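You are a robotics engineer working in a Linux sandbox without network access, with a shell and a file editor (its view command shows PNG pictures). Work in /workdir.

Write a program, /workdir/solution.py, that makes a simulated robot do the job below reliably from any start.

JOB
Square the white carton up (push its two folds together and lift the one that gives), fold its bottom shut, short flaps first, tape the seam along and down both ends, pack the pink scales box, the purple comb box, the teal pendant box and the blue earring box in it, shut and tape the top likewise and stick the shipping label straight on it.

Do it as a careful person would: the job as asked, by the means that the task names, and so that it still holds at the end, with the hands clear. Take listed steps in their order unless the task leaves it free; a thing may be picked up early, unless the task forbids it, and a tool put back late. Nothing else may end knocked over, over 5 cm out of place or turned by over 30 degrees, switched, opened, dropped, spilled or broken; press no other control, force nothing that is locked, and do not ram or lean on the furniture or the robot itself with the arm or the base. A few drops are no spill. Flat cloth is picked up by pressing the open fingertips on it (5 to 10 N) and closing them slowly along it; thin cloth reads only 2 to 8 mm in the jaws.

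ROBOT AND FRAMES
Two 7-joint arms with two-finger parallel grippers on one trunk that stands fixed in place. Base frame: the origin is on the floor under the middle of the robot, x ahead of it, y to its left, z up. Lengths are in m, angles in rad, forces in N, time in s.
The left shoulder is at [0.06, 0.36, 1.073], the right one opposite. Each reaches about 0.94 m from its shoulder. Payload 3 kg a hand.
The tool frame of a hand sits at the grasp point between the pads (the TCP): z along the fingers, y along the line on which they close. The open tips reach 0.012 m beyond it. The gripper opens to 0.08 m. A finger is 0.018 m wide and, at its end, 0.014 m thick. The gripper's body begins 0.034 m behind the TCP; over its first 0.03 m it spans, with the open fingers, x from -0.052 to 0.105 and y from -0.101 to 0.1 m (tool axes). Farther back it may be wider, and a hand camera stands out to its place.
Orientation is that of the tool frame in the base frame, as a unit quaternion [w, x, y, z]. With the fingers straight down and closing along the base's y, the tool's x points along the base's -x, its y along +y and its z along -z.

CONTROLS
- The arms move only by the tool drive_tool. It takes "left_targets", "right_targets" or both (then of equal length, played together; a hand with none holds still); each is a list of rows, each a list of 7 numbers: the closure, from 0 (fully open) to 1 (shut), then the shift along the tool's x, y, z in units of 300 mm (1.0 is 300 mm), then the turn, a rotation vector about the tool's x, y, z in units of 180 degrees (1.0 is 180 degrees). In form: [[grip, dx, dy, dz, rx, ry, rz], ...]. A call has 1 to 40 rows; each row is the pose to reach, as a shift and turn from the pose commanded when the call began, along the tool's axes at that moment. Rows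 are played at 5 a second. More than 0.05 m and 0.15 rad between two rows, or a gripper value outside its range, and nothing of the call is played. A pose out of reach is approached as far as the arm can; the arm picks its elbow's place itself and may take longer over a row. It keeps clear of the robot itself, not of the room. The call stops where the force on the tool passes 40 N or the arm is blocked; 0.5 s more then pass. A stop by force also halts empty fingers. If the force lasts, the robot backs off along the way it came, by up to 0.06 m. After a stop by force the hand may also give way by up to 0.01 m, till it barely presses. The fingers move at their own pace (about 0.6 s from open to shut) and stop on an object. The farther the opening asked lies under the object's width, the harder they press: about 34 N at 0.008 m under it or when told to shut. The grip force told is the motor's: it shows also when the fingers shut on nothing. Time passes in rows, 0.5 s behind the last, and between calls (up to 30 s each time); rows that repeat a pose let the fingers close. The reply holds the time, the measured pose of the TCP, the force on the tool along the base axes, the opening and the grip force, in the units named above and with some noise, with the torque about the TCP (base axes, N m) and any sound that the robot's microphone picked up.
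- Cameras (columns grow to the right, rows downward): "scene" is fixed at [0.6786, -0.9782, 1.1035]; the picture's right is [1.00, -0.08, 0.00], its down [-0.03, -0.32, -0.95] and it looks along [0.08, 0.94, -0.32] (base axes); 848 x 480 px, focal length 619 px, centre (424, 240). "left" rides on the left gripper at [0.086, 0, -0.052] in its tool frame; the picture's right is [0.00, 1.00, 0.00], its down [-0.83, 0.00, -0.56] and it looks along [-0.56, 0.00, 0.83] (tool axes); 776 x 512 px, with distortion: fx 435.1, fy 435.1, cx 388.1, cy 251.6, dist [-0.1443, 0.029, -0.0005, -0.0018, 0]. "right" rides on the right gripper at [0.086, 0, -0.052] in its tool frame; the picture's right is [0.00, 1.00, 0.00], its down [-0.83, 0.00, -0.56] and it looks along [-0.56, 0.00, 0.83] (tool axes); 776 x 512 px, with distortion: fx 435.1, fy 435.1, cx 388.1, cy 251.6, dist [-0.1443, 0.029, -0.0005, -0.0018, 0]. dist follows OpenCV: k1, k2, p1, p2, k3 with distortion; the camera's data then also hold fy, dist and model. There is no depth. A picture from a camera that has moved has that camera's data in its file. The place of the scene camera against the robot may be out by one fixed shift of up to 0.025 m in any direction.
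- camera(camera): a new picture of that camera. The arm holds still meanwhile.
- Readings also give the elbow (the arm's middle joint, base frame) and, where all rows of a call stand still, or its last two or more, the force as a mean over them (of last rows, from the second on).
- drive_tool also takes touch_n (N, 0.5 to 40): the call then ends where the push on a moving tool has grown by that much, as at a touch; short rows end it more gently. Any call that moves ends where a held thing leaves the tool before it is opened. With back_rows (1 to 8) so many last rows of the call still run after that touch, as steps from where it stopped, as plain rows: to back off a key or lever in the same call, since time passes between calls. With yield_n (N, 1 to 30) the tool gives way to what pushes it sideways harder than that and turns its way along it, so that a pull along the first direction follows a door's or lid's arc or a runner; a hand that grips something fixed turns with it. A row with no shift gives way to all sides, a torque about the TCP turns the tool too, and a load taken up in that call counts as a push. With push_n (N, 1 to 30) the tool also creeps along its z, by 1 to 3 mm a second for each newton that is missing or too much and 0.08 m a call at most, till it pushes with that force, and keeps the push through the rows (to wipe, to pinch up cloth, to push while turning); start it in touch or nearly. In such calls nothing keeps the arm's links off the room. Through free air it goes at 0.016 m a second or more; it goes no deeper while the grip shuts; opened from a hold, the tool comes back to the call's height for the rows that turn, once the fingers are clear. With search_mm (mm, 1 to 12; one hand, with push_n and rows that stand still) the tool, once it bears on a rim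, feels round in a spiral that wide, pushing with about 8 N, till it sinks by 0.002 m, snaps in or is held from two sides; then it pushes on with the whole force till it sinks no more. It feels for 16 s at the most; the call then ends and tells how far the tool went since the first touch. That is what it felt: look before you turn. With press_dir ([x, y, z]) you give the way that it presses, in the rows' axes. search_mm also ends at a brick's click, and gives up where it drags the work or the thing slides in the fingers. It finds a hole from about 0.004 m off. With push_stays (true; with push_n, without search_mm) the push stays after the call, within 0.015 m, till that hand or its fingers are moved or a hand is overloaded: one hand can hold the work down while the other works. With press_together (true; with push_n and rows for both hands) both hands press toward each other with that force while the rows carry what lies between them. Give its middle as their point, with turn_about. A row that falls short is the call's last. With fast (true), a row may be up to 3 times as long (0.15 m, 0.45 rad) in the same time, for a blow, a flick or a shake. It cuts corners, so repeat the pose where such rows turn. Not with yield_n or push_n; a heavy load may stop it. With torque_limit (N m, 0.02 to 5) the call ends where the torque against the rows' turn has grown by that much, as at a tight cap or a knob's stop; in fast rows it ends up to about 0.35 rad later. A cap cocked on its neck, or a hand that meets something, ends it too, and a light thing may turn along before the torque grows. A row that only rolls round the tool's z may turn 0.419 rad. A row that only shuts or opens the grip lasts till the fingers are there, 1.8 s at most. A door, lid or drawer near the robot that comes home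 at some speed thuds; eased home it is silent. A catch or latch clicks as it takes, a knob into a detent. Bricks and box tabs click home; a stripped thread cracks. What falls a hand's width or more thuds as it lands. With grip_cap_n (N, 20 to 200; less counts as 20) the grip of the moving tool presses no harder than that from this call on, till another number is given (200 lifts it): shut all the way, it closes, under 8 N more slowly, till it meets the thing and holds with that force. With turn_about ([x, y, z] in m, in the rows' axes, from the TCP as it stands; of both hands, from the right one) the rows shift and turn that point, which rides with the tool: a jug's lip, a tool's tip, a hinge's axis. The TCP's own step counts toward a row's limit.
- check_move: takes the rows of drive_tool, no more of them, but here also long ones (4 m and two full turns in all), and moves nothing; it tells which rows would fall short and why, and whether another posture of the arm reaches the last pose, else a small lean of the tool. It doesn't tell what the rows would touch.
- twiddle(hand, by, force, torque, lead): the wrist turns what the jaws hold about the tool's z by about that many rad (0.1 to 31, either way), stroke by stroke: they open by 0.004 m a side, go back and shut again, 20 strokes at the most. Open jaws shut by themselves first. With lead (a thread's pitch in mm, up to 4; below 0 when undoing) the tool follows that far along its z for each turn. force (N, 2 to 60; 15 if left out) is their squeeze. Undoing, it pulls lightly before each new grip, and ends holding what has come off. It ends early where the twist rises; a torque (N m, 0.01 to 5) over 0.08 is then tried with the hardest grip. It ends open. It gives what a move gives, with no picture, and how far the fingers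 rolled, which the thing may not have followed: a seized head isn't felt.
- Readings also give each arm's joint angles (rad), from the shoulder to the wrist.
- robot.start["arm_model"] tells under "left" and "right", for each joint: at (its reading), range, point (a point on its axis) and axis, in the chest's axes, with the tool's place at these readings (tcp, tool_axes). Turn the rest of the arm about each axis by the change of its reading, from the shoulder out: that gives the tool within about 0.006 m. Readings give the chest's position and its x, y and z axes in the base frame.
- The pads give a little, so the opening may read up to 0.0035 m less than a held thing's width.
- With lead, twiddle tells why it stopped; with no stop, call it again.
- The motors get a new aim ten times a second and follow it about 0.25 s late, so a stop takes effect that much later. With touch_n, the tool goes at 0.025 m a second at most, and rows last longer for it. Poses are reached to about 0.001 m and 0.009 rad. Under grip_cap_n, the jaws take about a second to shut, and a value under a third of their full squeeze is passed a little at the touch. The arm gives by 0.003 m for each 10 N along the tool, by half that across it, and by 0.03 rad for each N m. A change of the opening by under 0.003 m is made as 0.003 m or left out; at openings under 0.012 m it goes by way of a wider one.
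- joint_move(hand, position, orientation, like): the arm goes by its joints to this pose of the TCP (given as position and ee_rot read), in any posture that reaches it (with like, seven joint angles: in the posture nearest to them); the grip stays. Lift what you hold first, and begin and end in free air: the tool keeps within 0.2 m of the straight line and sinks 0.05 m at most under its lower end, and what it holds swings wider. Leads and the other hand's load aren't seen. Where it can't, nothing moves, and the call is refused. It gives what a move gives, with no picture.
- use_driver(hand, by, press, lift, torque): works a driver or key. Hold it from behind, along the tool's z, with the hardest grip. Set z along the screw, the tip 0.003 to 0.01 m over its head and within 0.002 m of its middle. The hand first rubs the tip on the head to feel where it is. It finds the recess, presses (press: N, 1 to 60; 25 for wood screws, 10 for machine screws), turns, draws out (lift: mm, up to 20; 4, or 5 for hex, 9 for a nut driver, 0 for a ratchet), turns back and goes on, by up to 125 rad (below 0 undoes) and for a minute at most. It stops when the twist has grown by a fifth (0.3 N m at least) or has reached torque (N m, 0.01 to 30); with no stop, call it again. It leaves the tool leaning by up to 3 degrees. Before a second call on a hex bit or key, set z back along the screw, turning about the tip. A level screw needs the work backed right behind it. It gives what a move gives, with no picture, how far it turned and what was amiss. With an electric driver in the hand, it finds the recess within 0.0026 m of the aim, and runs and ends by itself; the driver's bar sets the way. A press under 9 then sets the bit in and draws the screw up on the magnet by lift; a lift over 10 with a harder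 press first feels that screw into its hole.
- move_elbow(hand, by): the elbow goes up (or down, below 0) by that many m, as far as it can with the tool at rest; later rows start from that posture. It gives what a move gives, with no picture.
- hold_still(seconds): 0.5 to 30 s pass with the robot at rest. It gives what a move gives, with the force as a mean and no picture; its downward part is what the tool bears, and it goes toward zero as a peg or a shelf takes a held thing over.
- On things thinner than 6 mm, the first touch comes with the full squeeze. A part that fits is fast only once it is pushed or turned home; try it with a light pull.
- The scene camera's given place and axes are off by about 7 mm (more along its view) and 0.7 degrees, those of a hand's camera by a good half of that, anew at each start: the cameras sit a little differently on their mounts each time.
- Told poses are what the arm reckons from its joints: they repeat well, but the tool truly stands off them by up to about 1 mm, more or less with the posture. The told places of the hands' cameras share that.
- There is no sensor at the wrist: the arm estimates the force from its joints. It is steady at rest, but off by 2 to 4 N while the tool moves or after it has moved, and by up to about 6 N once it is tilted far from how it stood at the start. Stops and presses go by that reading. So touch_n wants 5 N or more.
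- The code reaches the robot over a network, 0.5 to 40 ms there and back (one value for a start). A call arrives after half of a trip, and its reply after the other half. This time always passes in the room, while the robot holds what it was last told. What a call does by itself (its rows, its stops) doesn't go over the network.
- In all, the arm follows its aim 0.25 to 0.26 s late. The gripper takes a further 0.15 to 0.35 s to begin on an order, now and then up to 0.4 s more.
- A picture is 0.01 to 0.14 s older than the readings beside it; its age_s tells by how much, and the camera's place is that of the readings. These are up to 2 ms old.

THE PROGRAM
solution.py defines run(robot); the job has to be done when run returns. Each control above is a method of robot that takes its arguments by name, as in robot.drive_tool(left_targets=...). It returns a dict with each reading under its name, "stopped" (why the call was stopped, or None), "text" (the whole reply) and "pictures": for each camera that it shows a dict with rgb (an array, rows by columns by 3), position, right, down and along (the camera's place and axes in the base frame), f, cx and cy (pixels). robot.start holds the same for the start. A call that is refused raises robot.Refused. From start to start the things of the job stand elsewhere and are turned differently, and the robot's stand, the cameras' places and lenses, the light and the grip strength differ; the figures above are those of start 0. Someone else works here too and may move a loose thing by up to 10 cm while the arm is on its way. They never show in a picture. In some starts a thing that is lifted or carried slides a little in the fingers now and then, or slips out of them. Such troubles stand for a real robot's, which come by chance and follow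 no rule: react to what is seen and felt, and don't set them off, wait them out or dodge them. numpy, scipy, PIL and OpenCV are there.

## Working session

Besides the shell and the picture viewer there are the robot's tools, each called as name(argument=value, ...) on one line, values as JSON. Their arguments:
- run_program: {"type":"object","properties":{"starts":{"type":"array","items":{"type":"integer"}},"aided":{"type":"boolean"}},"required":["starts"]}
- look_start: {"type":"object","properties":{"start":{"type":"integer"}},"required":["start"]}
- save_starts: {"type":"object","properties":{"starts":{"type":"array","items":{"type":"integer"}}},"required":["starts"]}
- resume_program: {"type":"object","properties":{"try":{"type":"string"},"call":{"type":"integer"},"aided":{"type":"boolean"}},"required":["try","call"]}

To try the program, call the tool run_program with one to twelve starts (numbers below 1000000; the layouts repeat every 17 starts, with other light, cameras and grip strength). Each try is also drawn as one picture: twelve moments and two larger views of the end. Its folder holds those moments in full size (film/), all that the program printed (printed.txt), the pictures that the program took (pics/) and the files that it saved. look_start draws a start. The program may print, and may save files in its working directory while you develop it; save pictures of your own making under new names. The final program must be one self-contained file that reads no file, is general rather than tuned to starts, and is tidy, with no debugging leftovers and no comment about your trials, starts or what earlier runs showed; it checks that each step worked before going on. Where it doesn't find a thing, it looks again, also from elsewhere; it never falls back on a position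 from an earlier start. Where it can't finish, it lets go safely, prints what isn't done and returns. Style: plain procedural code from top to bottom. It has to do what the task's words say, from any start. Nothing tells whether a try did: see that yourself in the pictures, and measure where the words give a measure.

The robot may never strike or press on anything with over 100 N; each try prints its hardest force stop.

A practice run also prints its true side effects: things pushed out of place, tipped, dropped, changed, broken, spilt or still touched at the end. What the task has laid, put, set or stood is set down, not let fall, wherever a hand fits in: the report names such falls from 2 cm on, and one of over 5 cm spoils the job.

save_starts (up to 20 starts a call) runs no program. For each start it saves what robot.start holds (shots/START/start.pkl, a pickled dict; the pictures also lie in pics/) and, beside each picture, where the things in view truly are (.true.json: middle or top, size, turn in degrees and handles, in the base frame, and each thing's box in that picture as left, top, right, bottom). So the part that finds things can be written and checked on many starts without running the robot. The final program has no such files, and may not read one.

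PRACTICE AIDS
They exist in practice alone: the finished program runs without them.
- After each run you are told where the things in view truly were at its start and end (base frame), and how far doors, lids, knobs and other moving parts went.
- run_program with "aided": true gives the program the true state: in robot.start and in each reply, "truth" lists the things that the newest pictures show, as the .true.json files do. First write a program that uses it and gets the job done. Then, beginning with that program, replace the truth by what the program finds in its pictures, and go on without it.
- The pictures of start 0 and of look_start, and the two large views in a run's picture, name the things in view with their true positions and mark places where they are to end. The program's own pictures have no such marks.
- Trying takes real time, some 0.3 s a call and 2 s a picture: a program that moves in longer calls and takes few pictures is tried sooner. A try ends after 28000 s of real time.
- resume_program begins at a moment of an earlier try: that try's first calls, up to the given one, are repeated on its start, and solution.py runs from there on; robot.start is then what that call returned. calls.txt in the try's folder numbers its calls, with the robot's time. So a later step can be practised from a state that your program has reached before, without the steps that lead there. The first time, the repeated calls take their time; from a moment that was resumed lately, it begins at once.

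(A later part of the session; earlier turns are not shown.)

```bash
cd /workdir && cat src/c_vis.py src/d_things.py
```

```text
# ---------------------------------------------------------------- seeing

CAMERA = pose([0.0864, 0, -0.0522], rot(Y, -34.22) @ rot(Z, 90))
# Each hue begins at one colour and is full at another; colours are log(red / green), log(blue / green).
HUES = {"pink": ((0.09, 0.04), (0.23, 0.1)), "purple": ((0.105, 0.16), (0.27, 0.42)),
        "teal": ((0.12, -0.28), (-0.16, -0.19)), "blue": ((-0.08, 0.115), (-0.21, 0.3)),
        "brown": ((0.1, -0.2), (0.22, -0.44))}


def project(view, points):
    """The pixels (column, row) of points in the base frame; NaN behind the camera or far outside."""
    p = (points - view["eye"][:3, 3]) @ view["eye"][:3, :3]
    depth = np.where(p[..., 2] > 0.01, p[..., 2], np.nan)
    x, y = p[..., 0] / depth, p[..., 1] / depth
    r2 = x * x + y * y
    k1, k2, p1, p2, k3 = view["dist"]
    k = np.where(r2 < 2.0, 1 + r2 * (k1 + r2 * (k2 + r2 * k3)), np.nan)
    return (view["cx"] + view["f"] * (x * k + 2 * p1 * x * y + p2 * (r2 + 2 * x * x)),
            view["cy"] + view["fy"] * (y * k + 2 * p2 * x * y + p1 * (r2 + 2 * y * y)))


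def sample(view, layer, points):
    """A layer's values at the points; NaN outside the picture and behind the fingers."""
    u, v = np.nan_to_num(project(view, points), nan=-9.0)
    return map_coordinates(view[layer], [v, u], order=1, cval=np.nan)


def make_view(picture, opening, camera):
    """Turns a hand camera's picture into one layer per colour. The fingers' grey, as first seen, is the white."""
    view = {k: picture[k] for k in ("f", "fy", "cx", "cy", "dist")}
    told = pose(picture["position"], np.column_stack([picture[k] for k in ("right", "down", "along")]))
    view["tool"] = tool = told @ inv(CAMERA)
    view["eye"] = tool @ camera["mount"] @ CAMERA
    r, g, b = np.log(cv2.GaussianBlur(picture["rgb"].astype(np.float32), (0, 0), 0.8) + 4).transpose(2, 0, 1)
    view.update(red=r - g, yellow=b - g, light=g)
    greys = apply(tool, [[0.0096, side * (opening / 2 + y), z] for side in (1, -1)
                         for y in (0.0105, 0.0115, 0.0125) for z in (-0.003, 0, 0.003)])
    u, v, light = (view[k] - camera.setdefault(k, np.nanmedian(sample(view, k, greys)))
                   for k in ("red", "yellow", "light"))
    fingers = np.zeros(g.shape, np.uint8)
    for side in (1, -1):
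        corners = [[x, side * (opening / 2 + y), z] for x in (-0.011, 0.012)
                   for y, z in ((-0.002, 0.012), (0.016, 0.012), (-0.002, -0.04), (0.032, -0.03))]
        pixels = np.column_stack(project(view, apply(tool, corners)))
        cv2.fillConvexPoly(fingers, cv2.convexHull(np.int32(pixels[np.isfinite(pixels[:, 0])])), 1)
    hidden = np.where(fingers > 0, np.nan, 0)
    grey = np.clip(2 - np.hypot(u - 0.03, v + 0.04) / 0.1, 0, 1)
    view["pad"] = np.clip(np.median(g) + 0.3 - g, 0, 1)
    view["black"] = np.clip(-0.3 - light, 0, 0.7) / 0.7 + hidden
    view["white"] = grey * np.clip(light + 1.2, 0, 0.6) / 0.6 + hidden
    view["paper"] = grey * np.clip(light + 0.7, 0, 0.7) / 0.7 + hidden
    for name, (begin, full) in HUES.items():
        (a, b), du, dv = np.subtract(full, begin), u - begin[0], v - begin[1]
        view[name] = np.clip((du * a + dv * b - 1.5 * abs(du * b - dv * a)) / (a * a + b * b), 0, 1) + hidden
    return view


def prism(colour, corners, bottom, top, spacing=0.008):
    """An upright prism as points on its edges, each with the normals of the two faces that meet there."""
    a = np.array([[x, y, 0.0] for x, y in corners])
    b = np.roll(a, -1, axis=0)
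    normals = [unit(np.cross(q - p, Z)) for p, q in zip(a, b)]
    points = []
    for i, (p, q) in enumerate(zip(a, b)):
        for start, end, other in ((p + top * Z, q + top * Z, Z), (p + bottom * Z, q + bottom * Z, -Z),
                                  (p + bottom * Z, p + top * Z, normals[i - 1])):
            n = round(norm(end - start) / spacing)
            points += [(start + (k + 0.5) / n * (end - start), normals[i], other) for k in range(n)]
    return (colour, *np.array(points).transpose(1, 0, 2))


def block(colour, size, middle=(0, 0, 0), spacing=0.008):
    (x, y, z), (a, b, c) = middle, np.asarray(size) / 2
    return prism(colour, [(x - a, y - b), (x + a, y - b), (x + a, y + b), (x - a, y + b)], z - c, z + c, spacing)


def drum(colour, x, y, radius, bottom, top):
    angles = np.linspace(0, 2 * np.pi, 20, endpoint=False)
    return prism(colour, np.column_stack([x + radius * np.cos(angles), y + radius * np.sin(angles)]), bottom, top,
                 min(0.008, radius / 2))


def contrast(views, model, poses, reach):
    """For each pose, from 0 to 1: how much of the model's colour ends just at its outline."""
    R, t = poses[:, :3, :3], poses[:, None, :3, 3]
    total = seen = outline = 0
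    for view in views:
        eye = (view["eye"][:3, 3] - t) @ R
        for colour, points, first, second in model:
            rim = (((eye - points) * first).sum(2) > 0) != (((eye - points) * second).sum(2) > 0)
            out = reach * (first + second) / (1 + (first * second).sum(1, keepdims=True))
            inside, outside = (sample(view, colour, p @ R.transpose(0, 2, 1) + t) for p in (points - out, points + out))
            valid = rim & np.isfinite(inside - outside)
            total = total + np.where(valid, inside - outside, 0).sum(1)
            seen, outline = seen + valid.sum(1), outline + rim.sum(1)
    return total / np.maximum(seen, 0.6 * outline / len(views))


def refine(views, model, T, reach, free=(0, 1, 5)):
    """The pose near T whose outline fits best, and how well. free: shifts along and turns about T's axes."""
    lever = max(norm(part[1], axis=1).max() for part in model)

    def moved(values):
        change = np.zeros(6)
        change[list(free)] = values
        return T @ pose(change[:3], Rotation.from_rotvec(change[3:] / lever).as_matrix())

    fine = max(0.0003, 0.003 * min(norm(view["eye"][:3, 3] - T[:3, 3]) for view in views))
    best = np.zeros(len(free))
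    for reach in np.geomspace(reach, fine, 4):
        simplex = best + reach * np.vstack([np.zeros(len(free)), np.eye(len(free))])
        best = minimize(lambda v: -sum(contrast(views, model, moved(v)[None], reach * s)[0] for s in (0.5, 1)), best,
                        method="Nelder-Mead",
                        options=dict(initial_simplex=simplex, xatol=reach / 12, fatol=1, maxfev=60 * len(free))).x
    return moved(best), contrast(views, model, moved(best)[None], 2 * fine)[0]


def search(views, model, middle, radius, yaws, step):
    """The best upright pose of the model within radius of middle, and how well it fits."""
    colour, points = model[0][:2]
    anchor = points.mean(0)
    offsets = np.arange(-radius, radius + 1e-6, step)
    spots = np.array([middle + x * X + y * Y + anchor[2] * Z for x in offsets for y in offsets])
    patch = np.array([[x, y, 0] for x in (-1, 0, 1) for y in (-1, 0, 1)]) * step * 1.5
    filled = np.max([np.nan_to_num(sample(view, colour, spots[:, None] + patch)).mean(1) for view in views], axis=0)
    spots = spots[(filled > 0.3) | (norm((spots - middle)[:, :2], axis=1) < 2 * step)]
    turns = [rot(Z, yaw) for yaw in yaws]
    poses = np.array([pose(spot - R @ anchor, R) for spot in spots for R in turns])
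    thinned = [(part[0], *(a[::max(1, len(a) // 80)] for a in part[1:])) for part in model]
    scores = np.concatenate([contrast(views, thinned, poses[i:i + 2000], step) for i in range(0, len(poses), 2000)])
    fits = []
    for _ in range(3):
        T = poses[scores.argmax()]
        fits.append(refine(views, model, T, step))
        scores[(norm(poses[:, :3, 3] - T[:3, 3], axis=1) < 2.5 * step) & (poses[:, :3, 0] @ T[:3, 0] > 0.9)] = -1
    return max(fits, key=lambda fit: fit[1])


def calibrate(pictures, opening):
    """Finds how a hand's camera sits on its mount from the edges of the dark finger pads."""
    camera = {"mount": np.eye(4)}
    views = [make_view(picture, opening, camera) for picture in pictures]
    view = dict(views[0], pad=np.min([view["pad"] for view in views], axis=0))
    edges = [(np.multiply([x, opening / 2 + y, z], [1, side, 1]), first, second)
             for side in (1, -1) for k in np.linspace(0, 1, 6)
             for x, y, z, first, second in ((0.0096, 0.003 + 0.004 * k, 0.0094, X, Z),
                                            (-0.008, 0.001 + 0.005 * k, -0.0056, -X, -Z),
                                            (0.0096, 0.0091, 0.012 * k - 0.0046, X, side * Y),
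                                            (0.013 * k - 0.0062, 0.0083, -0.0056, -Z, side * Y))]
    pads = [("pad", *np.array(edges).transpose(1, 0, 2))]
    steps = np.arange(-0.0135, 0.014, 0.0015)
    poses = np.array([view["tool"] @ pose([x, y, z]) for x in steps for y in steps for z in steps])
    seen, _ = refine([view], pads, poses[contrast([view], pads, poses, 0.0015).argmax()], 0.0015, (0, 1, 2, 3))
    camera = {"mount": inv(seen) @ view["tool"]}
    make_view(pictures[0], opening, camera)
    return camera


# ---------------------------------------------------------------- the things on the table

TABLE = 0.74  # height of the table top
BOXES = {"pink": (0.1, 0.055, 0.032), "purple": (0.11, 0.05, 0.024), "teal": (0.07, 0.05, 0.028),
         "blue": (0.055, 0.05, 0.03)}

# The carton's lowest and highest corner at each stage, from the middle of its walls.
SHAPES = {"flat": ([-0.136, -0.207, -0.007], [0.136, 0.207, 0.003]),
          "lying": ([-0.136, -0.0888, -0.1235], [0.136, 0.0888, 0.1235]),
          "standing": ([-0.1235, -0.0888, -0.136], [0.1235, 0.0888, 0.136]),
          "bottom up": ([-0.1235, -0.0888, -0.136], [0.1235, 0.0888, 0.0535]),
          "on end": ([-0.136, -0.0888, -0.1235], [0.0535, 0.0888, 0.1235]),
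          "open": ([-0.1235, -0.0888, -0.052], [0.1235, 0.0888, 0.136]),
          "shut": ([-0.1235, -0.0888, -0.052], [0.1235, 0.0888, 0.0535])}

# What each thing looks like, and the room it takes as blocks (lowest and highest corner), in its own frame.
models = {name: [block(name, size)] for name, size in BOXES.items()}
models["gun"] = [drum("teal", 0.0345, 0.0092, 0.0365, 0.0259, 0.026),
                 block("teal", (0.121, 0.019, 0.032), (-0.092, -0.017, 0), 0.006)]
models["label"] = [block("paper", (0.114, 0.076, 0.0002), spacing=0.004),
                   block("black", (0.118, 0.12, 0.075), (0.03, 0, -0.0375), 0.016)]
solids = {name: [(-np.array(size) / 2, np.array(size) / 2)] for name, size in BOXES.items()}
solids["gun"] = [([-0.153, -0.028, -0.029], [-0.03, -0.005, 0.017]), ([-0.035, -0.045, -0.029], [0.09, 0.063, 0.029]),
                 ([0.09, -0.063, -0.029], [0.154, 0.03, 0.029])]
solids["label"] = [([-0.057, -0.06, -0.075], [0.09, 0.06, 0.002])]

things = {}  # the poses of the things that are on the table
cameras = {}


def look(hand):
    ask("camera", camera=hand)
    return make_view(latest["pictures"][hand], width(hand), cameras[hand])


def see(name, views, radius=0.13):
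    """Looks for a thing around its last place. Notes its pose and returns True if it is there."""
    last = things[name]
    spread, step = {"gun": (180, 0.008), "label": (60, 0.008), "carton": (45, 0.012)}.get(name, (90, 0.008))
    found, fit = search(views, models[name], last[:3, 3], radius, yaw_of(last) + np.arange(-spread, spread, 9), step)
    if fit > 0.45:
        things[name] = found
    return fit > 0.45


def locate(name, hand, height=0.98):
    """Finds a thing from above its last place, else from places along the table."""
    x, y = things[name][:2, 3]
    spots = [(min(x - 0.02 - 0.8 * (height - 0.98), 0.74), y, height, 0.13)] + [(0.56, y + dy, 1.1, 0.45) for dy in (0, 0.18, -0.18)]
    for x, y, z, radius in spots:
        spot = pose([x, y, z], axes())
        if reachable(hand, spot):
            travel(height, **{hand: spot})
            view = look(hand)
            if see(name, [view], radius):
                return view
    raise Trouble(f"the {name} {'box ' * (name in BOXES)}is not to be seen")


def shape_carton(stage, T):
    """Notes the carton's stage and place. Flaps are narrower than their walls; those on top are left out."""
    low, high = np.array(SHAPES[stage])
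    colour, points, first, second = block("white", high - low, (low + high) / 2)
    along, up, top = {"flat": (1, 0, 1), "lying": (2, 0, 0.11), "on end": (2, 0, 0.11)}.get(stage, (0, 2, 0.048))
    points[abs(points[:, up]) > 0.054, along] *= 1 - 0.004 / high[along]
    if stage == "flat":  # it gapes a little toward its right fold
        points[:, 2] -= 0.02 * points[:, 1] * (points[:, 2] > -0.006)
    keep = points[:, 2] < top
    models["carton"] = [(colour, points[keep], first[keep], second[keep])]
    solids["carton"] = [(low, high)]
    things["carton"] = at_height(T, TABLE - low[2])


def locate_carton():
    """Both hands stand off at the erect carton's sides and look at it."""
    for distance, height, radius in ((0.28, 0.93, 0.12), (0.36, 1.02, 0.25)):
        x, y = things["carton"][:2, 3]
        travel(0, **{hand: pose([x, y + side * distance, height], axes(side * 90, 85)) for hand, side in SIDE.items()})
        if see("carton", [look(hand) for hand in HANDS], radius):
            return things["carton"]
    raise Trouble("the carton does not have the shape it should")


def survey():
    """Calibrates the hand cameras and finds everything on the table."""
    pictures = {hand: [latest["pictures"][hand]] for hand in HANDS}
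    for x, left, right in ((0.55, 0.3, -0.5), (0.62, 0.12, -0.26)):
        move(pose([x, left, 1.08], axes()), pose([x, right, 1.08], axes()), rest=1)
        for hand in HANDS:
            ask("camera", camera=hand)
            pictures[hand].append(latest["pictures"][hand])
    views = {}
    for hand in HANDS:
        cameras[hand] = calibrate(pictures[hand], width(hand))
        views[hand] = [make_view(picture, width(hand), cameras[hand]) for picture in pictures[hand][1:]]
    shape_carton("flat", placed(0.7, -0.2, 0))
    things["gun"] = placed(0.75, -0.5, TABLE + 0.029)
    things["label"] = placed(0.8, 0.15, TABLE + 0.075)
    things.update({name: placed(0.72, 0.2, TABLE + size[2] / 2) for name, size in BOXES.items()})
    for name in things:
        hand = "right" if name in ("carton", "gun") else "left"
        if not see(name, views[hand], 0.3):
            locate(name, hand, 1.05)


# ---------------------------------------------------------------- keeping clear

def cloud(blocks, spacing=0.012):
    """Points that fill blocks."""
    return np.concatenate([np.stack(np.meshgrid(*[np.linspace(a, b, int((b - a) / spacing) + 2) for a, b in zip(*corners)]),
                                    axis=-1).reshape(-1, 3) for corners in blocks])


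BODY = np.concatenate([cloud([([-0.025, -0.102, -0.11], [0.025, 0.102, -0.036]),
                              ([-0.052, -0.02, -0.098], [-0.025, 0.02, -0.058]),
                              ([0.025, -0.015, -0.072], [0.108, 0.015, -0.034])]),
                       cloud([([-0.045, -0.045, -0.22], [0.045, 0.045, -0.11])], 0.025)])
FINGER = cloud([([-0.009, 0, -0.015], [0.009, 0.014, 0.012]), ([-0.01, 0, -0.036], [0.01, 0.026, -0.018])])


def hand_points(T, opening):
    finger = FINGER + opening / 2 * Y
    return apply(T, np.concatenate([BODY, finger, finger * [1, -1, 1]]))


def obstacles(*names):
    return [(things[name], low, high) for name in names for low, high in solids[name]]


def others(name):
    """All that stands on the table but one thing, and the board at the table's far side."""
    return obstacles(*(other for other in things if other != name)) + [(np.eye(4), [0.96, -0.45, 0], [2, 0.1, 2])]


def gap(points, blocks):
    """The least distance of points from blocks; below 0 where they reach into one."""
    least = np.inf
    for T, low, high in blocks:
        local = (points - T[:3, 3]) @ T[:3, :3]
        outside = np.maximum(low - local, local - high)
        least = min(least, (norm(np.maximum(outside, 0), axis=1) + np.minimum(outside.max(1), 0)).min())
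    return least
```

```bash
cd /workdir && cat src/e_boxes.py src/f_carton.py
```

```text
# ---------------------------------------------------------------- the boxes

WORK = placed(0.645, -0.147, 0)  # where the erect carton stands: both hands reach all round it
CARRY = 0.965  # a height at which a held box passes over the open flaps

# The hand fits into the carton only across its middle, 0.028 m to one side, so the boxes are stacked there.
# For each: that side, where its middle goes across the carton, and how high its bottom is over the table.
STACK = {"pink": (-1, 0, 0.004), "purple": (-1, 0, 0.036), "teal": (-1, -0.036, 0.06), "blue": (1, 0.036, 0.06)}


def box_grasp(name, B, blocks, room=0.006):
    """The grasp with the most room for the left hand on a box at B, or None. The wrist keeps off the open flaps."""
    side, across, _ = STACK[name]
    best = None
    for yaw in yaw_of(B) + np.arange(-360, 361, 180):
        T = tips([*B[:2, 3], TABLE + BOXES[name][2] - 0.008], axes(yaw), (0.028 - side * across, 0, 0))
        if -170 < yaw < 70 and T[1, 3] > WORK[1, 3] + 0.19 and reachable("left", T) and reachable("left", at_height(T, CARRY)):
            free = min(gap(hand_points(T, BOXES[name][1] + 0.016), blocks), 0.02 - abs(yaw + 30) * 1e-5)
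            if free > room:
                best, room = T, free
    return best


def drag_path(name, keep_out, to_grasp):
    """Tool poses that slide a box under two fingertips out of keep_out and, if asked, to where it can be grasped."""
    B, blocks, outline = things[name], others(name), cloud(solids[name])
    x, y, z = B[:3, 3]
    shifts = np.arange(-0.2, 0.201, 0.02)
    changes = sorted(((dx, dy, turn) for dx in shifts for dy in shifts for turn in range(-60, 61, 30)),
                     key=lambda change: np.hypot(*change[:2]) + abs(change[2]) / 1500)
    room = min(0.005, gap(apply(B, outline), blocks) - 0.001)
    for dx, dy, turn in changes:
        goal = placed(x + dx, y + dy, z, yaw_of(B) + turn)
        if (x + dx < min(x, 0.62) or y + dy > max(y, 0.4) or gap(apply(goal, outline), blocks + keep_out) < 0.012
                or (to_grasp and box_grasp(name, goal, blocks + keep_out, 0.012) is None)):
            continue
        slides = [between(B, goal, share) for share in np.linspace(0, 1, 9)]
        if any(gap(apply(T, outline), blocks) < room for T in slides):
            continue
        for lean in (0, -20, 20):
            for yaw in (0, -30, 30, -60, 60, -90, -120):
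                spot = tips([x, y, TABLE + BOXES[name][2]], axes(yaw, lean), (-0.009 * np.sign(lean), 0, 0.012))
                path = [T @ inv(B) @ spot for T in slides]
                if yaw + turn < 70 and all(reachable("left", T) and gap(hand_points(T, 0.02), blocks) > 0.008
                                           for T in [raised(spot, 0.05), *path]):
                    return path
    return None


def next_drag(name, keep_out, to_grasp):
    """The box to slide, and its path: the given box if it can go, else the nearest one that can make way for it."""
    for wanted in sorted({True, to_grasp}, reverse=True):
        path = drag_path(name, keep_out, wanted)
        if path:
            return name, path
    around = [(pose(things[name][:3, 3]), [-0.11, -0.2, -1], [0.11, 0.16, 0.005])]
    for other in sorted(set(BOXES) & set(things) - {name}, key=lambda other: norm((things[other] - things[name])[:2, 3])):
        path = gap(apply(things[other], cloud(solids[other])), around) < 0 and drag_path(other, keep_out + around, False)
        if path:
            return other, path
    raise Trouble(f"there is no room to take the {name} box")


def hover(name, hand, T, height):
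    """Goes to T and looks again. True if the thing is still about where it was."""
    before = things[name]
    travel(height, **{hand: T})
    if see(name, [look(hand)]):
        return close(before, things[name], 0.008, 8)
    move(**{hand: at_height(T, height)})
    locate(name, hand, height)
    return False


def drag_box(name, path):
    before = things[name]
    grip(left=0.02)
    if not hover(name, "left", raised(path[0], 0.04), CARRY):
        return
    path = [pose(things[name][:3, 3] - before[:3, 3]) @ T for T in path]
    move(left=raised(path[0], 0.01), step=0.01, touch_n=6)
    if move(left=raised(path[0], -0.006), step=0.002, touch_n=5):
        height = aims["left"][2, 3] - 0.0025
        move(left=[at_height(T, height) for T in path], step=0.008, turn=0.06, rest=1)
        things[name] = path[-1] @ inv(path[0]) @ things[name]
    move(left=raised(aims["left"], 0.05))
    locate(name, "left")


def clear_boxes(keep_out):
    """Slides the boxes out of the given blocks."""
    for _ in range(12):
        gaps = {name: gap(apply(things[name], cloud(solids[name])), keep_out) for name in BOXES}
        name = min(gaps, key=gaps.get)
        if gaps[name] > 0:
            return
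        drag_box(*next_drag(name, keep_out, False))
    raise Trouble("the boxes are in the carton's way")


def pick_box(name):
    view = locate(name, "left")
    for other in set(BOXES) & set(things) - {name}:
        see(other, [view])
    for _ in range(10):
        grasp = box_grasp(name, things[name], others(name))
        if grasp is None:
            drag_box(*next_drag(name, [], True))
            continue
        before = things[name]
        grip(left=BOXES[name][1] + 0.016)
        if not hover(name, "left", raised(grasp, 0.045), CARRY):
            continue
        grasp = things[name] @ inv(before) @ grasp
        ask("move_elbow", hand="left", by=0.2)
        move(left=raised(grasp, 0.035))
        if not move(left=grasp, step=0.004, rest=1, touch_n=6):
            grip(left=0, grip_cap_n=200)
            if abs(width("left") - BOXES[name][1]) < 0.007:
                return
            grip(left=0.07)
        locate(name, "left")
    raise Trouble(f"the {name} box could not be grasped")


def stow_box(name):
    """Carries the held box into the carton and sets it on the stack. On the floor, a tilt keeps the wrist off the near flap."""
    side, across, bottom = STACK[name]
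    tilt = 6 if bottom < 0.01 else 0
    for _ in range(4):
        K = at_height(things["carton"], TABLE + bottom)
        place = K @ pose([-0.001 * tilt, side * 0.028, BOXES[name][2] - 0.008 + 0.0005 * tilt], rot(Y, tilt) @ axes(side * 90))
        travel(CARRY, left=at_height(place, CARRY))
        if not move(left=raised(place, 0.012), step=0.005, touch_n=9):
            break
        # The camera is the first part to come down on a flap's edge; the hand's back meets the other flap later.
        way = -side if aims["left"][2, 3] > TABLE + 0.148 else side
        things["carton"] = things["carton"] @ pose(0.005 * way * Y)
    else:
        raise Trouble("the hand does not fit into the carton")
    move(left=raised(place, -0.002), step=0.002, touch_n=5)
    grip(left=width("left") + 0.012)
    move(left=at_height(place, CARRY), step=0.02, rest=1)
    things[name] = K @ placed(0, across, BOXES[name][2] / 2, 90)
    if not see(name, [look("left")], 0.04):
        raise Trouble(f"the {name} box is not where it was put")


def pack_boxes():
    true_up("open")
    park("right")
    for name in BOXES:
        for _ in range(6):
            try:
                pick_box(name)
                stow_box(name)
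                break
            except Slipped:
                things[name] = placed(*aims["left"][:2, 3], TABLE + BOXES[name][2] / 2)
                grip(left=0.07)
        else:
            raise Trouble(f"the {name} box keeps slipping")
        del things[name]


# ---------------------------------------------------------------- squaring and turning the carton

def at_folds(F, left, right, leans=(8, 8), depths=(0.008, 0.008)):
    """Both hands' poses with the fingers' inner edges, so far from their tips, at points (y, z) over the table."""
    return [at_height(F, TABLE) @ tips([0, *point], axes(side * 90, lean), (0.009, 0, 0.012 - depth))
            for side, point, lean, depth in zip((1, -1), (left, right), leans, depths)]


def squeeze():
    return (force("left")[1] - force("right")[1]) / 2


def lay_out():
    """Slides the flat carton, and any box in its way, so that there is room at both folds and at the work place."""
    fixed, outline = obstacles("gun", "label"), cloud(solids["carton"], 0.02)

    def worth(F):
        hands = np.concatenate([hand_points(T, 0.05) for T in at_folds(F, (0.216, 0.01), (-0.216, 0.01))])
        points = np.concatenate([hands, apply(F, outline)])
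        return (min(gap(points, fixed), 0.015) + 0.1 * min(gap(points, obstacles(*BOXES)), 0.02)
                - 0.01 * abs(F[1, 3] - WORK[1, 3]))

    for _ in range(4):
        F = things["carton"]
        goal = max((placed(0.66, y, F[2, 3]) for y in np.arange(-0.33, -0.1, 0.005)), key=worth)
        clear_boxes([(goal, [-0.145, -0.21, -1], [0.145, 0.212, 0.01]), (goal, [-0.05, 0, -1], [0.05, 0.245, 0.01]),
                     (WORK, [-0.14, -0.1, 0], [0.24, 0.105, 0.93])])
        if close(F, goal, 0.008, 3):
            return
        grip(0.05, 0.05)
        pair = at_folds(F, (0.15, 0.012), (-0.15, 0.014), (0, 0), (0, 0))
        travel(0.95, left=raised(pair[0], 0.06), right=raised(pair[1], 0.06))
        if see("carton", [look(hand) for hand in HANDS]) and close(F, things["carton"], 0.01, 3):
            for hand, T in zip(HANDS, pair):
                move(**{hand: raised(T, 0.008)}, step=0.015)
                move(**{hand: raised(T, -0.012)}, step=0.002, touch_n=5)
            pair = [raised(aims[hand], -0.003) for hand in HANDS]
            move_both([pair] + [[between(F, goal, share) @ inv(F) @ T for T in pair] for share in np.linspace(0.1, 1, 10)],
                      step=0.006, turn=0.04, rest=1)
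            things["carton"] = goal
        move(*(at_height(aims[hand], 1.02) for hand in HANDS), rest=1)
        if not see("carton", [look(hand) for hand in HANDS]):
            locate("carton", "right", 1.08)
    raise Trouble("the flat carton could not be laid out")


# While the carton opens, its bottom corner stays on the table and both folds rise. Each line gives:
# the slope of the long and of the short wall, the hands' leans, how far along its wall each hand is,
# how deep below the fingertips each bears, how far the corner has slid, and the slack at each hand.
OPENING = np.array([[0, 0, 8, 8, 0.24, 0.17, 0.008, 0.008, 0, 0],
                    [0, 10, 8, 8, 0.24, 0.17, 0.008, 0.008, 0, 0],
                    [0, 30, 15, 8, 0.24, 0.17, 0.008, 0.008, 0, 0.002],
                    [15, 40, 25, 8, 0.24, 0.17, 0.008, 0.008, 0.015, 0.003],
                    [26, 54, 38, 15, 0.24, 0.17, 0.008, 0.008, 0.05, 0.002],
                    [34, 66, 52, 25, 0.24, 0.17, 0.008, 0.008, 0.09, 0.003],
                    [45, 72, 65, 40, 0.235, 0.17, 0.004, 0.004, 0.13, 0.004],
                    [57, 75, 75, 58, 0.225, 0.165, 0, 0, 0.13, 0.004],
                    [68, 45, 78, 58, 0.225, 0.165, 0, 0, 0.13, 0.004],
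                    [70, 20, 78, 52, 0.225, 0.165, 0, 0, 0.13, 0.004]])


def heading(degrees):
    return np.array([np.cos(np.radians(degrees)), np.sin(np.radians(degrees))])


def open_tube(F, half):
    """From fingers that press both folds, half apart from F: opens the carton past square and leaves it lying."""
    def pair(long, short, left_lean, right_lean, left, right, left_depth, right_depth, slid, slack):
        corner = np.array([half - 0.24 + slid, 0.009])
        return at_folds(F, corner + left * heading(long) + [slack, 0],
                        corner + (right + 2 * half - 0.41) * heading(180 - short) - [slack, 0],
                        (left_lean, right_lean), (left_depth, right_depth))

    def follow(lines):
        move_both([pair(*line) for a, b in zip(lines, lines[1:]) for line in np.linspace(a, b, 13)[1:]], rest=2)

    def upright(slope, slack):
        left = np.array([half - 0.106, 0.009]) + 0.225 * heading(slope)
        return at_folds(F, left, left + (0.1775 + slack) * heading(slope + 90), (85, 85), (0, 0))

    follow(OPENING[:8])
    inward = 0.012 * unit(aims["right"][:3, 3] - aims["left"][:3, 3])
    move(pose(inward) @ aims["left"], pose(-inward) @ aims["right"], step=0.0015, touch_n=6)
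    ask("hold_still", seconds=4)
    follow(OPENING[7:])
    move(right=pose(-0.03 * Y) @ aims["right"], step=0.005)
    move(right=upright(90, 0.03)[1])
    move(left=[upright(slope, 0)[0] for slope in np.linspace(70, 90, 11)], rest=2)
    move(right=upright(90, -0.001)[1], step=0.005, rest=2)
    move(*(pose(0.03 * side * Y) @ aims[hand] for hand, side in SIDE.items()), step=0.005, rest=2)
    shape_carton("lying", F @ pose([0, half - 0.1945, 0]))


def square_up():
    lay_out()
    F = things["carton"]
    grip(0.05, 0.05)
    travel(0.95, **dict(zip(HANDS, at_folds(F, (0.215, 0.1), (-0.215, 0.1)))))
    move(*at_folds(F, (0.215, 0.025), (-0.215, 0.025)), step=0.015, touch_n=8)
    if move(*at_folds(F, (0.215, 0.01), (-0.215, 0.01)), step=0.004, rest=2, touch_n=8):
        raise Trouble("there is no room beside the carton's folds")
    for half in np.arange(0.209, 0.194, -0.002):
        move(*at_folds(F, (half, 0.01), (-half, 0.01)), rest=2)
        if squeeze() > 7:
            break
    else:
        raise Trouble("the fingers do not meet the folds")
    open_tube(F, half)
    locate_carton()
    carry_carton("standing", WORK, 90, (0.05, 0), 90, 0.07)


def carry_carton(stage, goal, pitch, hold, lean, opening):
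    """Presses the long walls between both hands and moves the carton to goal, just over the table, pitching it forward.

    stage is what it then is; hold (x, z) and lean say where and how the fingers then bear on it.
    """
    K, corners = things["carton"], cloud([SHAPES[stage]], 1)

    def pair(share, half, lift):
        T = between(K, goal, share) @ pose([0, 0, 0], rot(Y, pitch * (share - 1)))
        T = raised(T, TABLE + lift - apply(T, corners)[:, 2].min())
        return [T @ tips([hold[0], side * half, hold[1]], axes(side * 90, lean), (0.009 * (lean < 90), 0, 0.012))
                for side in (1, -1)]

    grip(opening, opening)
    move_both([pair(0, 0.15, 0.05), pair(0, 0.125, 0)])
    move(*pair(0, 0.096, 0), step=0.008, rest=2)
    for half in np.arange(0.087, 0.08, -0.001):
        move(*pair(0, half, 0.003), step=0.002, rest=2)
        if squeeze() > 8:
            break
    else:
        raise Trouble("the fingers do not meet the carton's walls")
    move_both([pair(share, half, 0.005) for share in np.linspace(0, 1, 25)], step=0.012, rest=2)
    move(*pair(1, half, 0.002), step=0.003, rest=1)
    move(*pair(1, 0.11, 0.002), step=0.005, rest=1)
    move(*pair(1, 0.15, 0.05))
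    shape_carton(stage, goal)


def true_up(stage):
    """Finds the carton and, where need be, moves it back to the work place. Returns its pose."""
    for _ in range(4):
        K = locate_carton()
        if close(at_height(K, 0), WORK, 0.008, 2.5):
            return K
        carry_carton(stage, WORK, 0, (0, 0.035), 77, 0.07)
    raise Trouble("the carton does not stay in its place")


def turn_over():
    shape_carton("bottom up", things["carton"])
    locate_carton()
    carry_carton("on end", pose(0.055 * X) @ WORK, 90, (0.02, 0), 90, 0.03)
    locate_carton()
    carry_carton("open", WORK, 90, (0.02, 0.037), 77, 0.07)


# ---------------------------------------------------------------- folding

def fold_short_flaps(C):
    """Bends both end flaps far in, each with one finger of an open hand, so that they stay flat. C: between the creases."""
    def pair(inward, z, lean, pitch):
        return [C @ tips([end * (0.1218 - inward), 0, z], rot(Y, -pitch * (end > 0)) @ axes(-90 * end, lean), (0, -0.054, 0.012))
                for end in (-1, 1)]

    grip(0.08, 0.08)
    move(C @ pose([-0.18, 0.15, 0.15], axes(90, 30)), C @ pose([0.12, -0.16, 0.15], axes(-90, 30)))
    move(*pair(-0.015, 0.115, 20, 25))
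    move(*pair(-0.015, 0.072, 20, 22), step=0.01)
    move_both([pair(0.005, 0.072, 20, 20), pair(0.02, 0.069, 20, 18), pair(0.032, 0.062, 20, 16), pair(0.042, 0.045, 20, 14),
               pair(0.042, 0.02, 18, 10)], step=0.005, rest=1)
    blocked = move_both([pair(0.04, 0, 16, 5), pair(0.038, -0.036, 15, 0), pair(0.027, -0.037, 15, 0)],
                        step=0.003, rest=3, touch_n=25)
    move_both([pair(0.038, -0.025, 15, 0), pair(0.04, 0.02, 16, 5), pair(0.042, 0.1, 20, 12)], step=0.008)
    move(C @ pose([-0.15, 0.14, 0.13], axes(90, 40)), C @ pose([0.1, -0.14, 0.13], axes(-90, 40)))
    return not blocked


def fold_long_flaps(C):
    """Bends both long flaps down flat and lets them spring back half way. False if they jam."""
    def pair(angle, off):
        radius, lean = 0.065 - angle * 0.0001, 65 - 0.1 * max(angle - 45, 0)
        y, z = [0.0868, 0.001] + radius * heading(90 + angle) + (0.0108 + off) * heading(angle)
        return [C @ tips([-0.025 * side, side * y, z], axes(side * 90, lean), (0, 0, 0.005)) for side in (1, -1)]

    grip(0.05, 0.05)
    move_both([pair(0, 0.03), pair(0, 0.008)], rest=1)
    reached = 0
    for angle in (45, 90):
        if move_both([pair(a, 0) for a in np.linspace(reached, angle, 12)], rest=3, touch_n=20):
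            break
        reached = angle
    move_both([pair(a, 0.003) for a in np.linspace(reached, 0, 12)])
    return reached == 90


def fold_flaps(stage):
    for _ in range(3):
        C = raised(true_up(stage), 0.0505)
        if fold_short_flaps(C) and fold_long_flaps(C):
            return
    raise Trouble("the flaps do not fold down")
```

```bash
cd /workdir && cat src/g_tape.py src/h_run.py dev/hooks.py dev/plan.py dev/vt.py
```

```text
# ---------------------------------------------------------------- taping

GRIP = pose([-0.05, -0.0165, 0], axes(0, -7))  # the right tool in the gun's frame; the camera backs the handle
ROLLER = pose([0.1425, -0.0515, 0])
GUN_WAITS = placed(0.68, -0.5, 0.98, -80)
END = 0.1235  # from the carton's middle to an end wall


def take_gun():
    """Grasps the tape gun and lifts it."""
    grip(right=0.05, grip_cap_n=200)
    locate("gun", "right")
    for _ in range(5):
        if hover("gun", "right", raised(things["gun"] @ pose(0.05 * X) @ GRIP, 0.12), 0.9):
            before = things["gun"]
            if not hover("gun", "right", raised(before @ GRIP, 0.055), 0.82):
                continue
            things["gun"] = before
            if not move(right=before @ GRIP, step=0.005, rest=2, touch_n=8):
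                grip(right=0)
                if abs(width("right") - 0.022) < 0.004:
                    move(right=raised(before @ GRIP, 0.15), step=0.02, rest=2)
                    return
                grip(right=0.05)
            locate("gun", "right")
    raise Trouble("the tape gun could not be grasped")


def put_gun_back(home):
    G = home @ GRIP
    move(right=raised(G, 0.1), step=0.02, turn=0.06)
    move(right=raised(G, 0.025), step=0.015, rest=2)
    move(right=raised(G, -0.004), step=0.002, touch_n=5)
    grip(right=0.05)
    things["gun"] = home
    move(right=raised(G, 0.2))


def rolling(S, x, z, slant, y=0.0):
    """The right tool's pose with the gun's roller at a point of S, the gun slanting back from upright."""
    return S @ pose([x, y, z], np.column_stack([-Z, X, -Y]) @ rot(Z, slant)) @ inv(ROLLER) @ GRIP


def lay_tape(S):
    """Rolls tape up the far end, along the seam and down the near end, and cuts it. S: the middle of the shut flaps.

    Returns whether the tape was heard to unroll on both ends.
    """
    def on_both_flaps(z):
        return S @ tips([-0.07, 0, z], axes(0, -25), (0.009, 0, 0.012))

    def on_left_flap(y, z):
        return S @ tips([0, y, z], axes(-90, -35), (0.009, 0, 0.012))

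    grip(left=0.064)
    travel(S[2, 3] + 0.13, left=on_both_flaps(0.09))
    move(left=on_both_flaps(0.004), step=0.006)
    move(left=on_both_flaps(-0.003), step=0.002, rest=2)

    def roll(x, z, slant, step=0.004):
        """Takes the roller to a point. Returns what was heard on the way."""
        sounds.clear()
        move(right=rolling(S, x, z, slant), step=step, rest=2)
        return set(sounds)

    def bear(x, z, slant, toward, free):
        """Advances the roller (toward: x, z) till it presses. free is the force in free air. Returns where it is then."""
        for advance in np.arange(0, 0.013, 0.002):
            spot = np.array([x, z]) + advance * np.array(toward)
            roll(*spot, slant, 0.002)
            if (free - force("right"))[::2] @ toward > 4.5:
                return spot
        raise Trouble("the gun's roller does not meet the carton")

    move(right=rolling(S, 0.12, 0.04, 10, -0.15), turn=0.08)
    roll(END + 0.022, 0.025, 4, 0.04)
    settle("right")
    roll(END + 0.022, -0.05, 4, 0.015)
    free = force("right")
    x, _ = bear(END + 0.006, -0.05, 4, (-1, 0), free)
    unrolled = [roll(x, -0.003, 4)]
    move(right=[rolling(S, *([x - 0.011, -0.002] + 0.011 * heading(a)), 4 + a / 8) for a in (20, 40, 60, 75, 90)], rest=2)
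    _, z = bear(END - 0.012, 0.009, 15, (0, -1), free)
    roll(0.07, z, 15)

    move(left=[on_both_flaps(0.02), pose([0, 0.16, 0.03]) @ on_both_flaps(0.02)], step=0.02)
    grip(left=0.08)
    move(left=[on_left_flap(0.12, 0.06), on_left_flap(0.062, 0.01)])
    move(left=on_left_flap(0.062, -0.008), step=0.002, rest=2)
    for x, slant in ((0, 35), (-0.06, 42), (0.003 - END, 48)):
        roll(x, z, slant, 0.006)
        if x > -0.1:
            _, z = bear(x, z, slant, (0, -1), free)

    move(right=[rolling(S, x - END, z, 54) for x, z in ((-0.003, 0.007), (-0.008, 0.003), (-0.012, -0.003), (-0.014, -0.008))],
         step=0.002, rest=2)
    x, _ = bear(-0.006 - END, -0.008, 56, (1, 0), force("right"))
    unrolled.append(roll(x, -0.06, 56))
    for slant in (45, 40, 35, 30):
        if "snap" in roll(x - 0.003, -0.06, slant, 0.008):
            break
    move(right=[rolling(S, -0.05 - END, -0.06, 40), rolling(S, -0.05 - END, 0.05, 20), rolling(S, -0.05 - END, 0.05, 20, -0.2)],
         step=0.01)
    return all("rip" in heard for heard in unrolled)


def seam_taped(S):
    """Looks whether tape runs all along the seam and down the near end."""
    travel(S[2, 3] + 0.17, left=S @ pose([-0.12, 0, 0.17], axes()))
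    view = look("left")
    park("left")
    seam = [[x, y, 0] for x in np.linspace(-0.115, 0.115, 24) for y in (-0.008, 0.008)]
    end = [[-END, y, z] for z in np.linspace(-0.04, -0.01, 4) for y in (-0.008, 0.008)]
    return all(np.nanmean(sample(view, "brown", apply(S, spots))) > 0.8 for spots in (seam, end))


def tape_seam(stage):
    shape_carton(stage, things["carton"])
    home, laid = things["gun"], False
    for _ in range(6):
        try:
            if not close(things["gun"], home, 0.04, 20):
                take_gun()
                put_gun_back(home)
            S = raised(true_up(stage), 0.0535)
            if laid and seam_taped(S):
                return
            take_gun()
            home = things["gun"]
            move(right=GUN_WAITS @ GRIP, step=0.01, turn=0.06)
            laid = lay_tape(S)
            move(right=GUN_WAITS @ GRIP, step=0.03, turn=0.08)
            put_gun_back(home)
            park("left")
        except Slipped:
            things["gun"] = placed(*(aims["right"] @ inv(GRIP))[:2, 3], TABLE + 0.029)
            grip(right=0.05)
            park("left", "right")
            locate("gun", "right", 1.08)
    raise Trouble("the seam could not be taped")


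# ---------------------------------------------------------------- the label

def pinching(L, ahead, z, pitch):
    """The left tool's pose with the jaws one above the other, pointing along L's x and pitch degrees down."""
    return L @ tips([ahead, 0, z], rot(Y, pitch - 90) @ axes(-90))


def peel_label():
    grip(left=0.04)
    locate("label", "left")
    for _ in range(5):
        if hover("label", "left", things["label"] @ pose([-0.01, 0, 0.09], axes()), 0.93):
            break
    E = things["label"] @ pose(-0.057 * X)
    travel(0.93, left=pinching(E, -0.04, 0.12, 45))
    move(left=pinching(E, -0.015, 0.03, 45), rest=1)
    look("left")
    move(left=pinching(E, 0.016, 0, 45), step=0.004, rest=2, touch_n=8)
    grip(left=0.02)
    move(left=pinching(E, 0.021, 0.017, 45), step=0.004, rest=2)
    grip(left=0, grip_cap_n=200)
    move(left=[pinching(E, ahead, z, 45) for ahead, z in ((0.025, 0.035), (0.033, 0.06), (0.033, 0.14))], step=0.008, rest=2)
    look("left")


def stick_label():
    shape_carton("shut", things["carton"])
    L = locate_carton() @ pose([0, 0.045, 0.0535])

    def thumb(x, y, z):
        return L @ tips([x, y, z], axes(-90, 55), (-0.009, 0, 0.012))

    peel_label()
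    move(left=pinching(L, 0.012, 0.11, 55), step=0.02, rest=3)
    settle("left")
    look("left")
    move(left=[pinching(L, ahead, z, 55) for ahead, z in ((0.012, 0.087), (0.005, 0.075), (-0.006, 0.06), (-0.018, 0.045),
                                                         (-0.027, 0.03), (-0.031, 0.02))], step=0.005, rest=2)
    grip(right=0.05)
    move(right=thumb(0.07, -0.15, 0.1))
    move(right=thumb(0.07, -0.005, 0.02), step=0.02, rest=2)
    move(right=thumb(0.07, -0.005, -0.005), step=0.003, rest=2)
    grip(left=0.012)
    move(left=[pinching(L, ahead, z, 55) for ahead, z in ((-0.04, 0.018), (-0.06, 0.018), (-0.07, 0.02), (-0.09, 0.06))], step=0.003)
    move(left=pose([0, 0.25, 0.08]) @ aims["left"])
    move(right=thumb(0.07, -0.005, 0.02), step=0.01)
    grip(right=0.024)
    for x in (0.019, -0.019):
        move(right=thumb(x, -0.005, 0.02), step=0.01)
        move(right=thumb(x, -0.005, -0.005), step=0.003, rest=3)
        move(right=thumb(x, -0.005, 0.02), step=0.01)
    move(right=thumb(0, -0.25, 0.12))
    travel(1.0, left=L @ pose([-0.02, 0, 0.12], axes()))
    look("left")
    move(left=pose(0.3 * Y) @ aims["left"])


# ---------------------------------------------------------------- the job

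STEPS = [("find the things", survey),
         ("square the carton up", square_up),
         ("fold the bottom shut", lambda: fold_flaps("standing")),
         ("tape the bottom", lambda: tape_seam("bottom up")),
         ("turn the carton over", turn_over),
         ("pack the boxes", pack_boxes),
         ("fold the top shut", lambda: fold_flaps("open")),
         ("tape the top", lambda: tape_seam("shut")),
         ("stick the label on", stick_label)]


def run(robot):
    latest.update(robot.start, robot=robot)
    for hand in HANDS:
        aims[hand], jaws[hand] = tool(hand), 0.08
    for number, (_, step) in enumerate(STEPS):
        try:
            step()
        except Trouble as trouble:
            print(f"Stopped because {trouble}. Not done: {', '.join(name for name, _ in STEPS[number:])}.")
            return
    print("The carton is packed, taped and labelled.")


# ======================= development hooks =======================
import sys, json, pickle, glob, time, traceback
LOG = open("log.txt", "w"); CK = open("ck.pkl", "wb"); D = {"n": 0, "calls": 0, "T": {}, "last": {}}
NAMES = {"pink": "pink scales box", "purple": "purple comb box", "teal": "teal pendant box", "blue": "blue earring box", "gun": "teal tape gun", "label": "shipping label"}
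def log(*a): print(*a, file=LOG, flush=True)
def where():
    f = sys._getframe(2); out = []
    while f and f.f_code.co_name != "run":
        if f.f_code.co_name not in ("ask", "drive", "move", "move_both", "<listcomp>", "<lambda>", "<dictcomp>", "<genexpr>", "_ask", "_see", "_look", "_wrapped"): out.append(f)
        f = f.f_back
    return "/".join(g.f_code.co_name for g in out[:2][::-1]) + ":%d" % (out[0].f_lineno if out else 0)
def carton_text(T):
    c = T.get("white carton")
    return "" if not c else "C%s y%s t%s %s" % (c["centre"], c["yaw"], c["tilt"], " ".join("%s=%d" % ("".join(w[0].upper() if w == "back" else w[0] for w in k.split()[2:4]), round(t["now"])) for k, t in sorted(T.items()) if "now" in t and abs(t["now"]) > 1.5 and k.split()[2:4] not in (["back", "wall"], ["right", "wall"])))
def truth_changes():
    T = D["T"] = {t["name"]: t for t in latest.get("truth") or []}; out = []
    now = {"carton": carton_text(T), **{k: "%s%s y%s t%s" % (k, T[n]["centre"], T[n]["yaw"], T[n]["tilt"]) for k, n in NAMES.items() if n in T}}
    for k, s in now.items():
        if s and D["last"].get(k) != s: out.append(s); D["last"][k] = s
    return "; ".join(out).replace(", ", " ").replace(" 0.", " .").replace("[0.", "[.").replace("-0.", "-.")
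_ask0, _see0, _look0 = ask, see, look
def _ask(control, **a):
    D["calls"] += 1
    try: _ask0(control, **a)
    except Trouble as e: log("REFUSED", where(), e); raise
    ch = truth_changes()
    if control != "camera":
        hs = [h for h in HANDS if h + "_targets" in a] or HANDS
        extra = [l[:140] for l in latest["text"].split("\n") if not l.startswith(("left_", "right_", "chest", "t:", "truth", "left joints", "right joints")) and l.strip()]
        extra = ["TOUCH" if "as much as was asked" in l else l for l in extra]
        log("%d t%.0f %s" % (D["calls"], latest["t"], where()), *["%s%s F%s w%.0f" % (h[0], np.round(np.array(latest[h + "_position"]) * 1000).astype(int).tolist(), np.round(force(h)).astype(int).tolist(), width(h) * 1000) for h in hs], *extra)
    if ch: log("     =", ch)
def _see(name, views, radius=0.13):
    t0 = time.process_time(); ok = _see0(name, views, radius); T = things[name]; t = D["T"].get(NAMES.get(name)); err = ""
    if t: err = "err %s %.0f" % (np.round((T[:3, 3] - t["centre"]) * 1000).astype(int), (yaw_of(T) - t["yaw"] + 45) % 90 - 45)
    log("   see", name, ok, "%.2f" % D.get("fit", 0), T[:2, 3].round(4), "%.1f" % yaw_of(T), err, "%.1fs" % (time.process_time() - t0))
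    return ok
_search0 = search
def search(*a):
    r = _search0(*a); D["fit"] = r[1]; return r
def snap(cam, tag=""):
    ask("camera", camera=cam); keep(cam, tag)
def keep(cam, tag):
    D["n"] += 1; p = latest["pictures"][cam]; nm = "v%03d_%s_%s" % (D["n"], cam, tag)
    cv2.imwrite(nm + ".png", p["rgb"][..., ::-1])
    json.dump({**{k: np.asarray(v).tolist() for k, v in p.items() if k != "rgb"}, "truth": latest.get("truth"), "hands": {h: tool(h).tolist() for h in HANDS}, "opening": width(cam) if cam in HANDS else 0, "things": {k: v.tolist() for k, v in things.items()}, "camera": {k: np.asarray(v).tolist() for k, v in cameras.get(cam, {}).items()}}, open(nm + ".json", "w"))
    log("   pic", nm)
def _look(hand):
    v = _look0(hand); keep(hand, where().split("/")[-1].split(":")[0]); return v
ask, see, look = _ask, _see, _look
STATE = ("aims", "jaws", "things", "cameras", "models", "solids")
def run(robot):
    latest.update(robot.start, robot=robot); first = 0; t0 = time.time()
    for hand in HANDS: aims[hand], jaws[hand] = tool(hand), 0.08
    if latest["t"] > 0:
        best = None
        for f in sorted(glob.glob("/workdir/runs/*/ck.pkl")):
            with open(f, "rb") as fh:
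                while True:
                    try: e = pickle.load(fh)
                    except Exception: break
                    if abs(e["t"] - latest["t"]) < 20 and np.abs(np.array(e["at"]) - [latest[h + "_position"] for h in HANDS]).max() < 0.002 and (best is None or abs(e["t"] - latest["t"]) <= abs(best["t"] - latest["t"])): best = e
        first = best["step"]; D["calls"] = best["calls"]
        for k in STATE:
            if k in best: globals()[k].update(best[k])
    for number, (name, step) in list(enumerate(STEPS))[first:LAST]:
        pickle.dump({"step": number, "t": latest["t"], "calls": D["calls"], "at": [latest[h + "_position"] for h in HANDS], **{k: globals()[k] for k in STATE}}, CK); CK.flush()
        log("#### STEP %d %s at call %d t%.0f real %.0f" % (number, name, D["calls"], latest["t"], time.time() - t0))
        try:
            if number and SCENE: snap("scene", "step%d" % number)
            step()
        except Trouble as trouble:
            log("TROUBLE", trouble, [(f.name, f.lineno) for f in traceback.extract_tb(trouble.__traceback__)][1:]); log(latest["text"][-400:]); print("TROUBLE", name, trouble)
            snap("scene", "trouble"); snap("left", "trouble"); snap("right", "trouble"); return
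    snap("scene", "end"); log("DONE real %.0f" % (time.time() - t0))
from vt import *
NM={"pink": "pink scales box", "purple": "purple comb box", "teal": "teal pendant box", "blue": "blue earring box", "gun": "teal tape gun", "label": "shipping label"}
import vt
latest['chest position']=np.array([0,0,1.073])
def setup(s):
    T={}
    for k in (s,s+17,s+34):
        if k<37: T={**truthof(k),**T}
    things.clear(); c=T['white carton']; shape_carton('flat',placed(*c['centre'],c['yaw']+90)@pose([0,-.085,0]))
    for k,n in NM.items(): things[k]=placed(*T[n]['centre'],T[n]['yaw']+90*(k=='label'))
def fake(name,path):
    a=things[name]; things[name]=path[-1]@inv(path[0])@a; print('  drag',name,a[:2,3].round(2),'->',things[name][:2,3].round(2),'%.0f'%(yaw_of(things[name])-yaw_of(a)),'%.1fs'%(time.time()-t0))
vt.drag_box=fake
class Done(Exception): pass
def g(*a,**k): raise Done
vt.grip=g
if __name__=='__main__':
  for s in (map(int,sys.argv[1:]) if sys.argv[1:] else range(17)):
    setup(s); t0=time.time(); print('layout',s,'carton',things['carton'][:2,3].round(3),'label',things['label'][:2,3].round(2),round(yaw_of(things['label'])),'gun',things['gun'][:2,3].round(2))
    try:
        try: lay_out()
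        except Done as e:
            tb=e.__traceback__
            while tb.tb_frame.f_code.co_name!='lay_out': tb=tb.tb_next
            L=tb.tb_frame.f_locals; print('  goal',L['goal'][:2,3],'worth %.3f'%L['worth'](L['goal']))
        shape_carton('open',WORK); print('  --')
        for n in BOXES:
            for i in range(8):
                if box_grasp(n,things[n],others(n)) is not None: break
                fake(*next_drag(n,[],True))
            else: print('  LOOP',n)
            del things[n]
    except Trouble as e: print('  TROUBLE',e)
import sys,pickle,json,glob,time; sys.path.insert(0,'/workdir/dev')
for f in ('a_geo','b_move','c_vis','d_things','e_boxes','f_carton','g_tape'): exec(open('/workdir/src/%s.py'%f).read())
import os; os.chdir('/workdir')
from col import truthof
np.set_printoptions(suppress=True,precision=4,linewidth=200)
def tool_of(r,h):
    w,x,y,z=r[h+'_ee_rot']; return pose(r[h+'_position'],Rotation.from_quat([x,y,z,w]).as_matrix())
def shot(s,h,cam=None):
    r=pickle.load(open('/workdir/shots/%d/start.pkl'%s,'rb')); p=r['pictures'][h]
    v=make_view(p,r[h+'_grip_width'],cam or calib(s,h)); v['rgb']=p['rgb']; return v
def draw(v,items,scale=1):
    im=cv2.resize(v['rgb'][...,::-1],None,fx=scale,fy=scale,interpolation=cv2.INTER_CUBIC)
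    for model,T in items:
        eye=apply(inv(T),v['eye'][:3,3])
        for c,P,a,b in model:
            rim=(((eye-P)*a).sum(1)>0)!=(((eye-P)*b).sum(1)>0)
            for u,w in zip(*project(v,apply(T,P[rim]))):
                if np.isfinite(u): cv2.circle(im,(int((u+.5)*scale),int((w+.5)*scale)),1,(0,0,255),-1)
    return im
def mont(ims,cols,path='/workdir/dev/m.jpg'):
    ims=list(ims)+[ims[0]*0]*(-len(ims)%cols); cv2.imwrite(path,np.vstack([np.hstack(ims[i:i+cols]) for i in range(0,len(ims),cols)]))
def runview(f,cam=None,w=0.08):
    j=json.load(open(f.replace('.png','.json'))); j['rgb']=cv2.imread(f.replace('.json','.png'))[...,::-1].copy()
    w=j.get('opening',w)
    if j.get('camera') and cam is None: cam={k:np.array(x) for k,x in j['camera'].items()}
    v=make_view(j,w,cam or calib(int(f.split('start')[1].split('/')[0]),'left' if '_left_' in f else 'right')); v['rgb']=j['rgb']; v['things']={k:np.array(x) for k,x in j.get('things',{}).items()}; v['hands']={k:np.array(x) for k,x in j.get('hands',{}).items()}; v['truth']={t['name']:t for t in j.get('truth') or []}; return v

CAL=pickle.load(open('dev/cal.pkl','rb')) if os.path.exists('dev/cal.pkl') else {}
def calib(s,h):
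    if (s,h) not in CAL:
        r=pickle.load(open('/workdir/shots/%d/start.pkl'%s,'rb')); CAL[s,h]=calibrate([r['pictures'][h]],r[h+'_grip_width']); pickle.dump(CAL,open('dev/cal.pkl','wb'))
    return CAL[s,h]

def layer(v,k): return cv2.cvtColor(np.uint8(np.nan_to_num(v[k],nan=.5).clip(0,1)*255),cv2.COLOR_GRAY2BGR)
def rv(run,n): return runview(glob.glob('/workdir/runs/%03d_*/v%03d_*.png'%(run,n))[0]) if isinstance(run,int) else runview(glob.glob('/workdir/runs/%s*/v%03d_*.png'%(run,n))[0])
```

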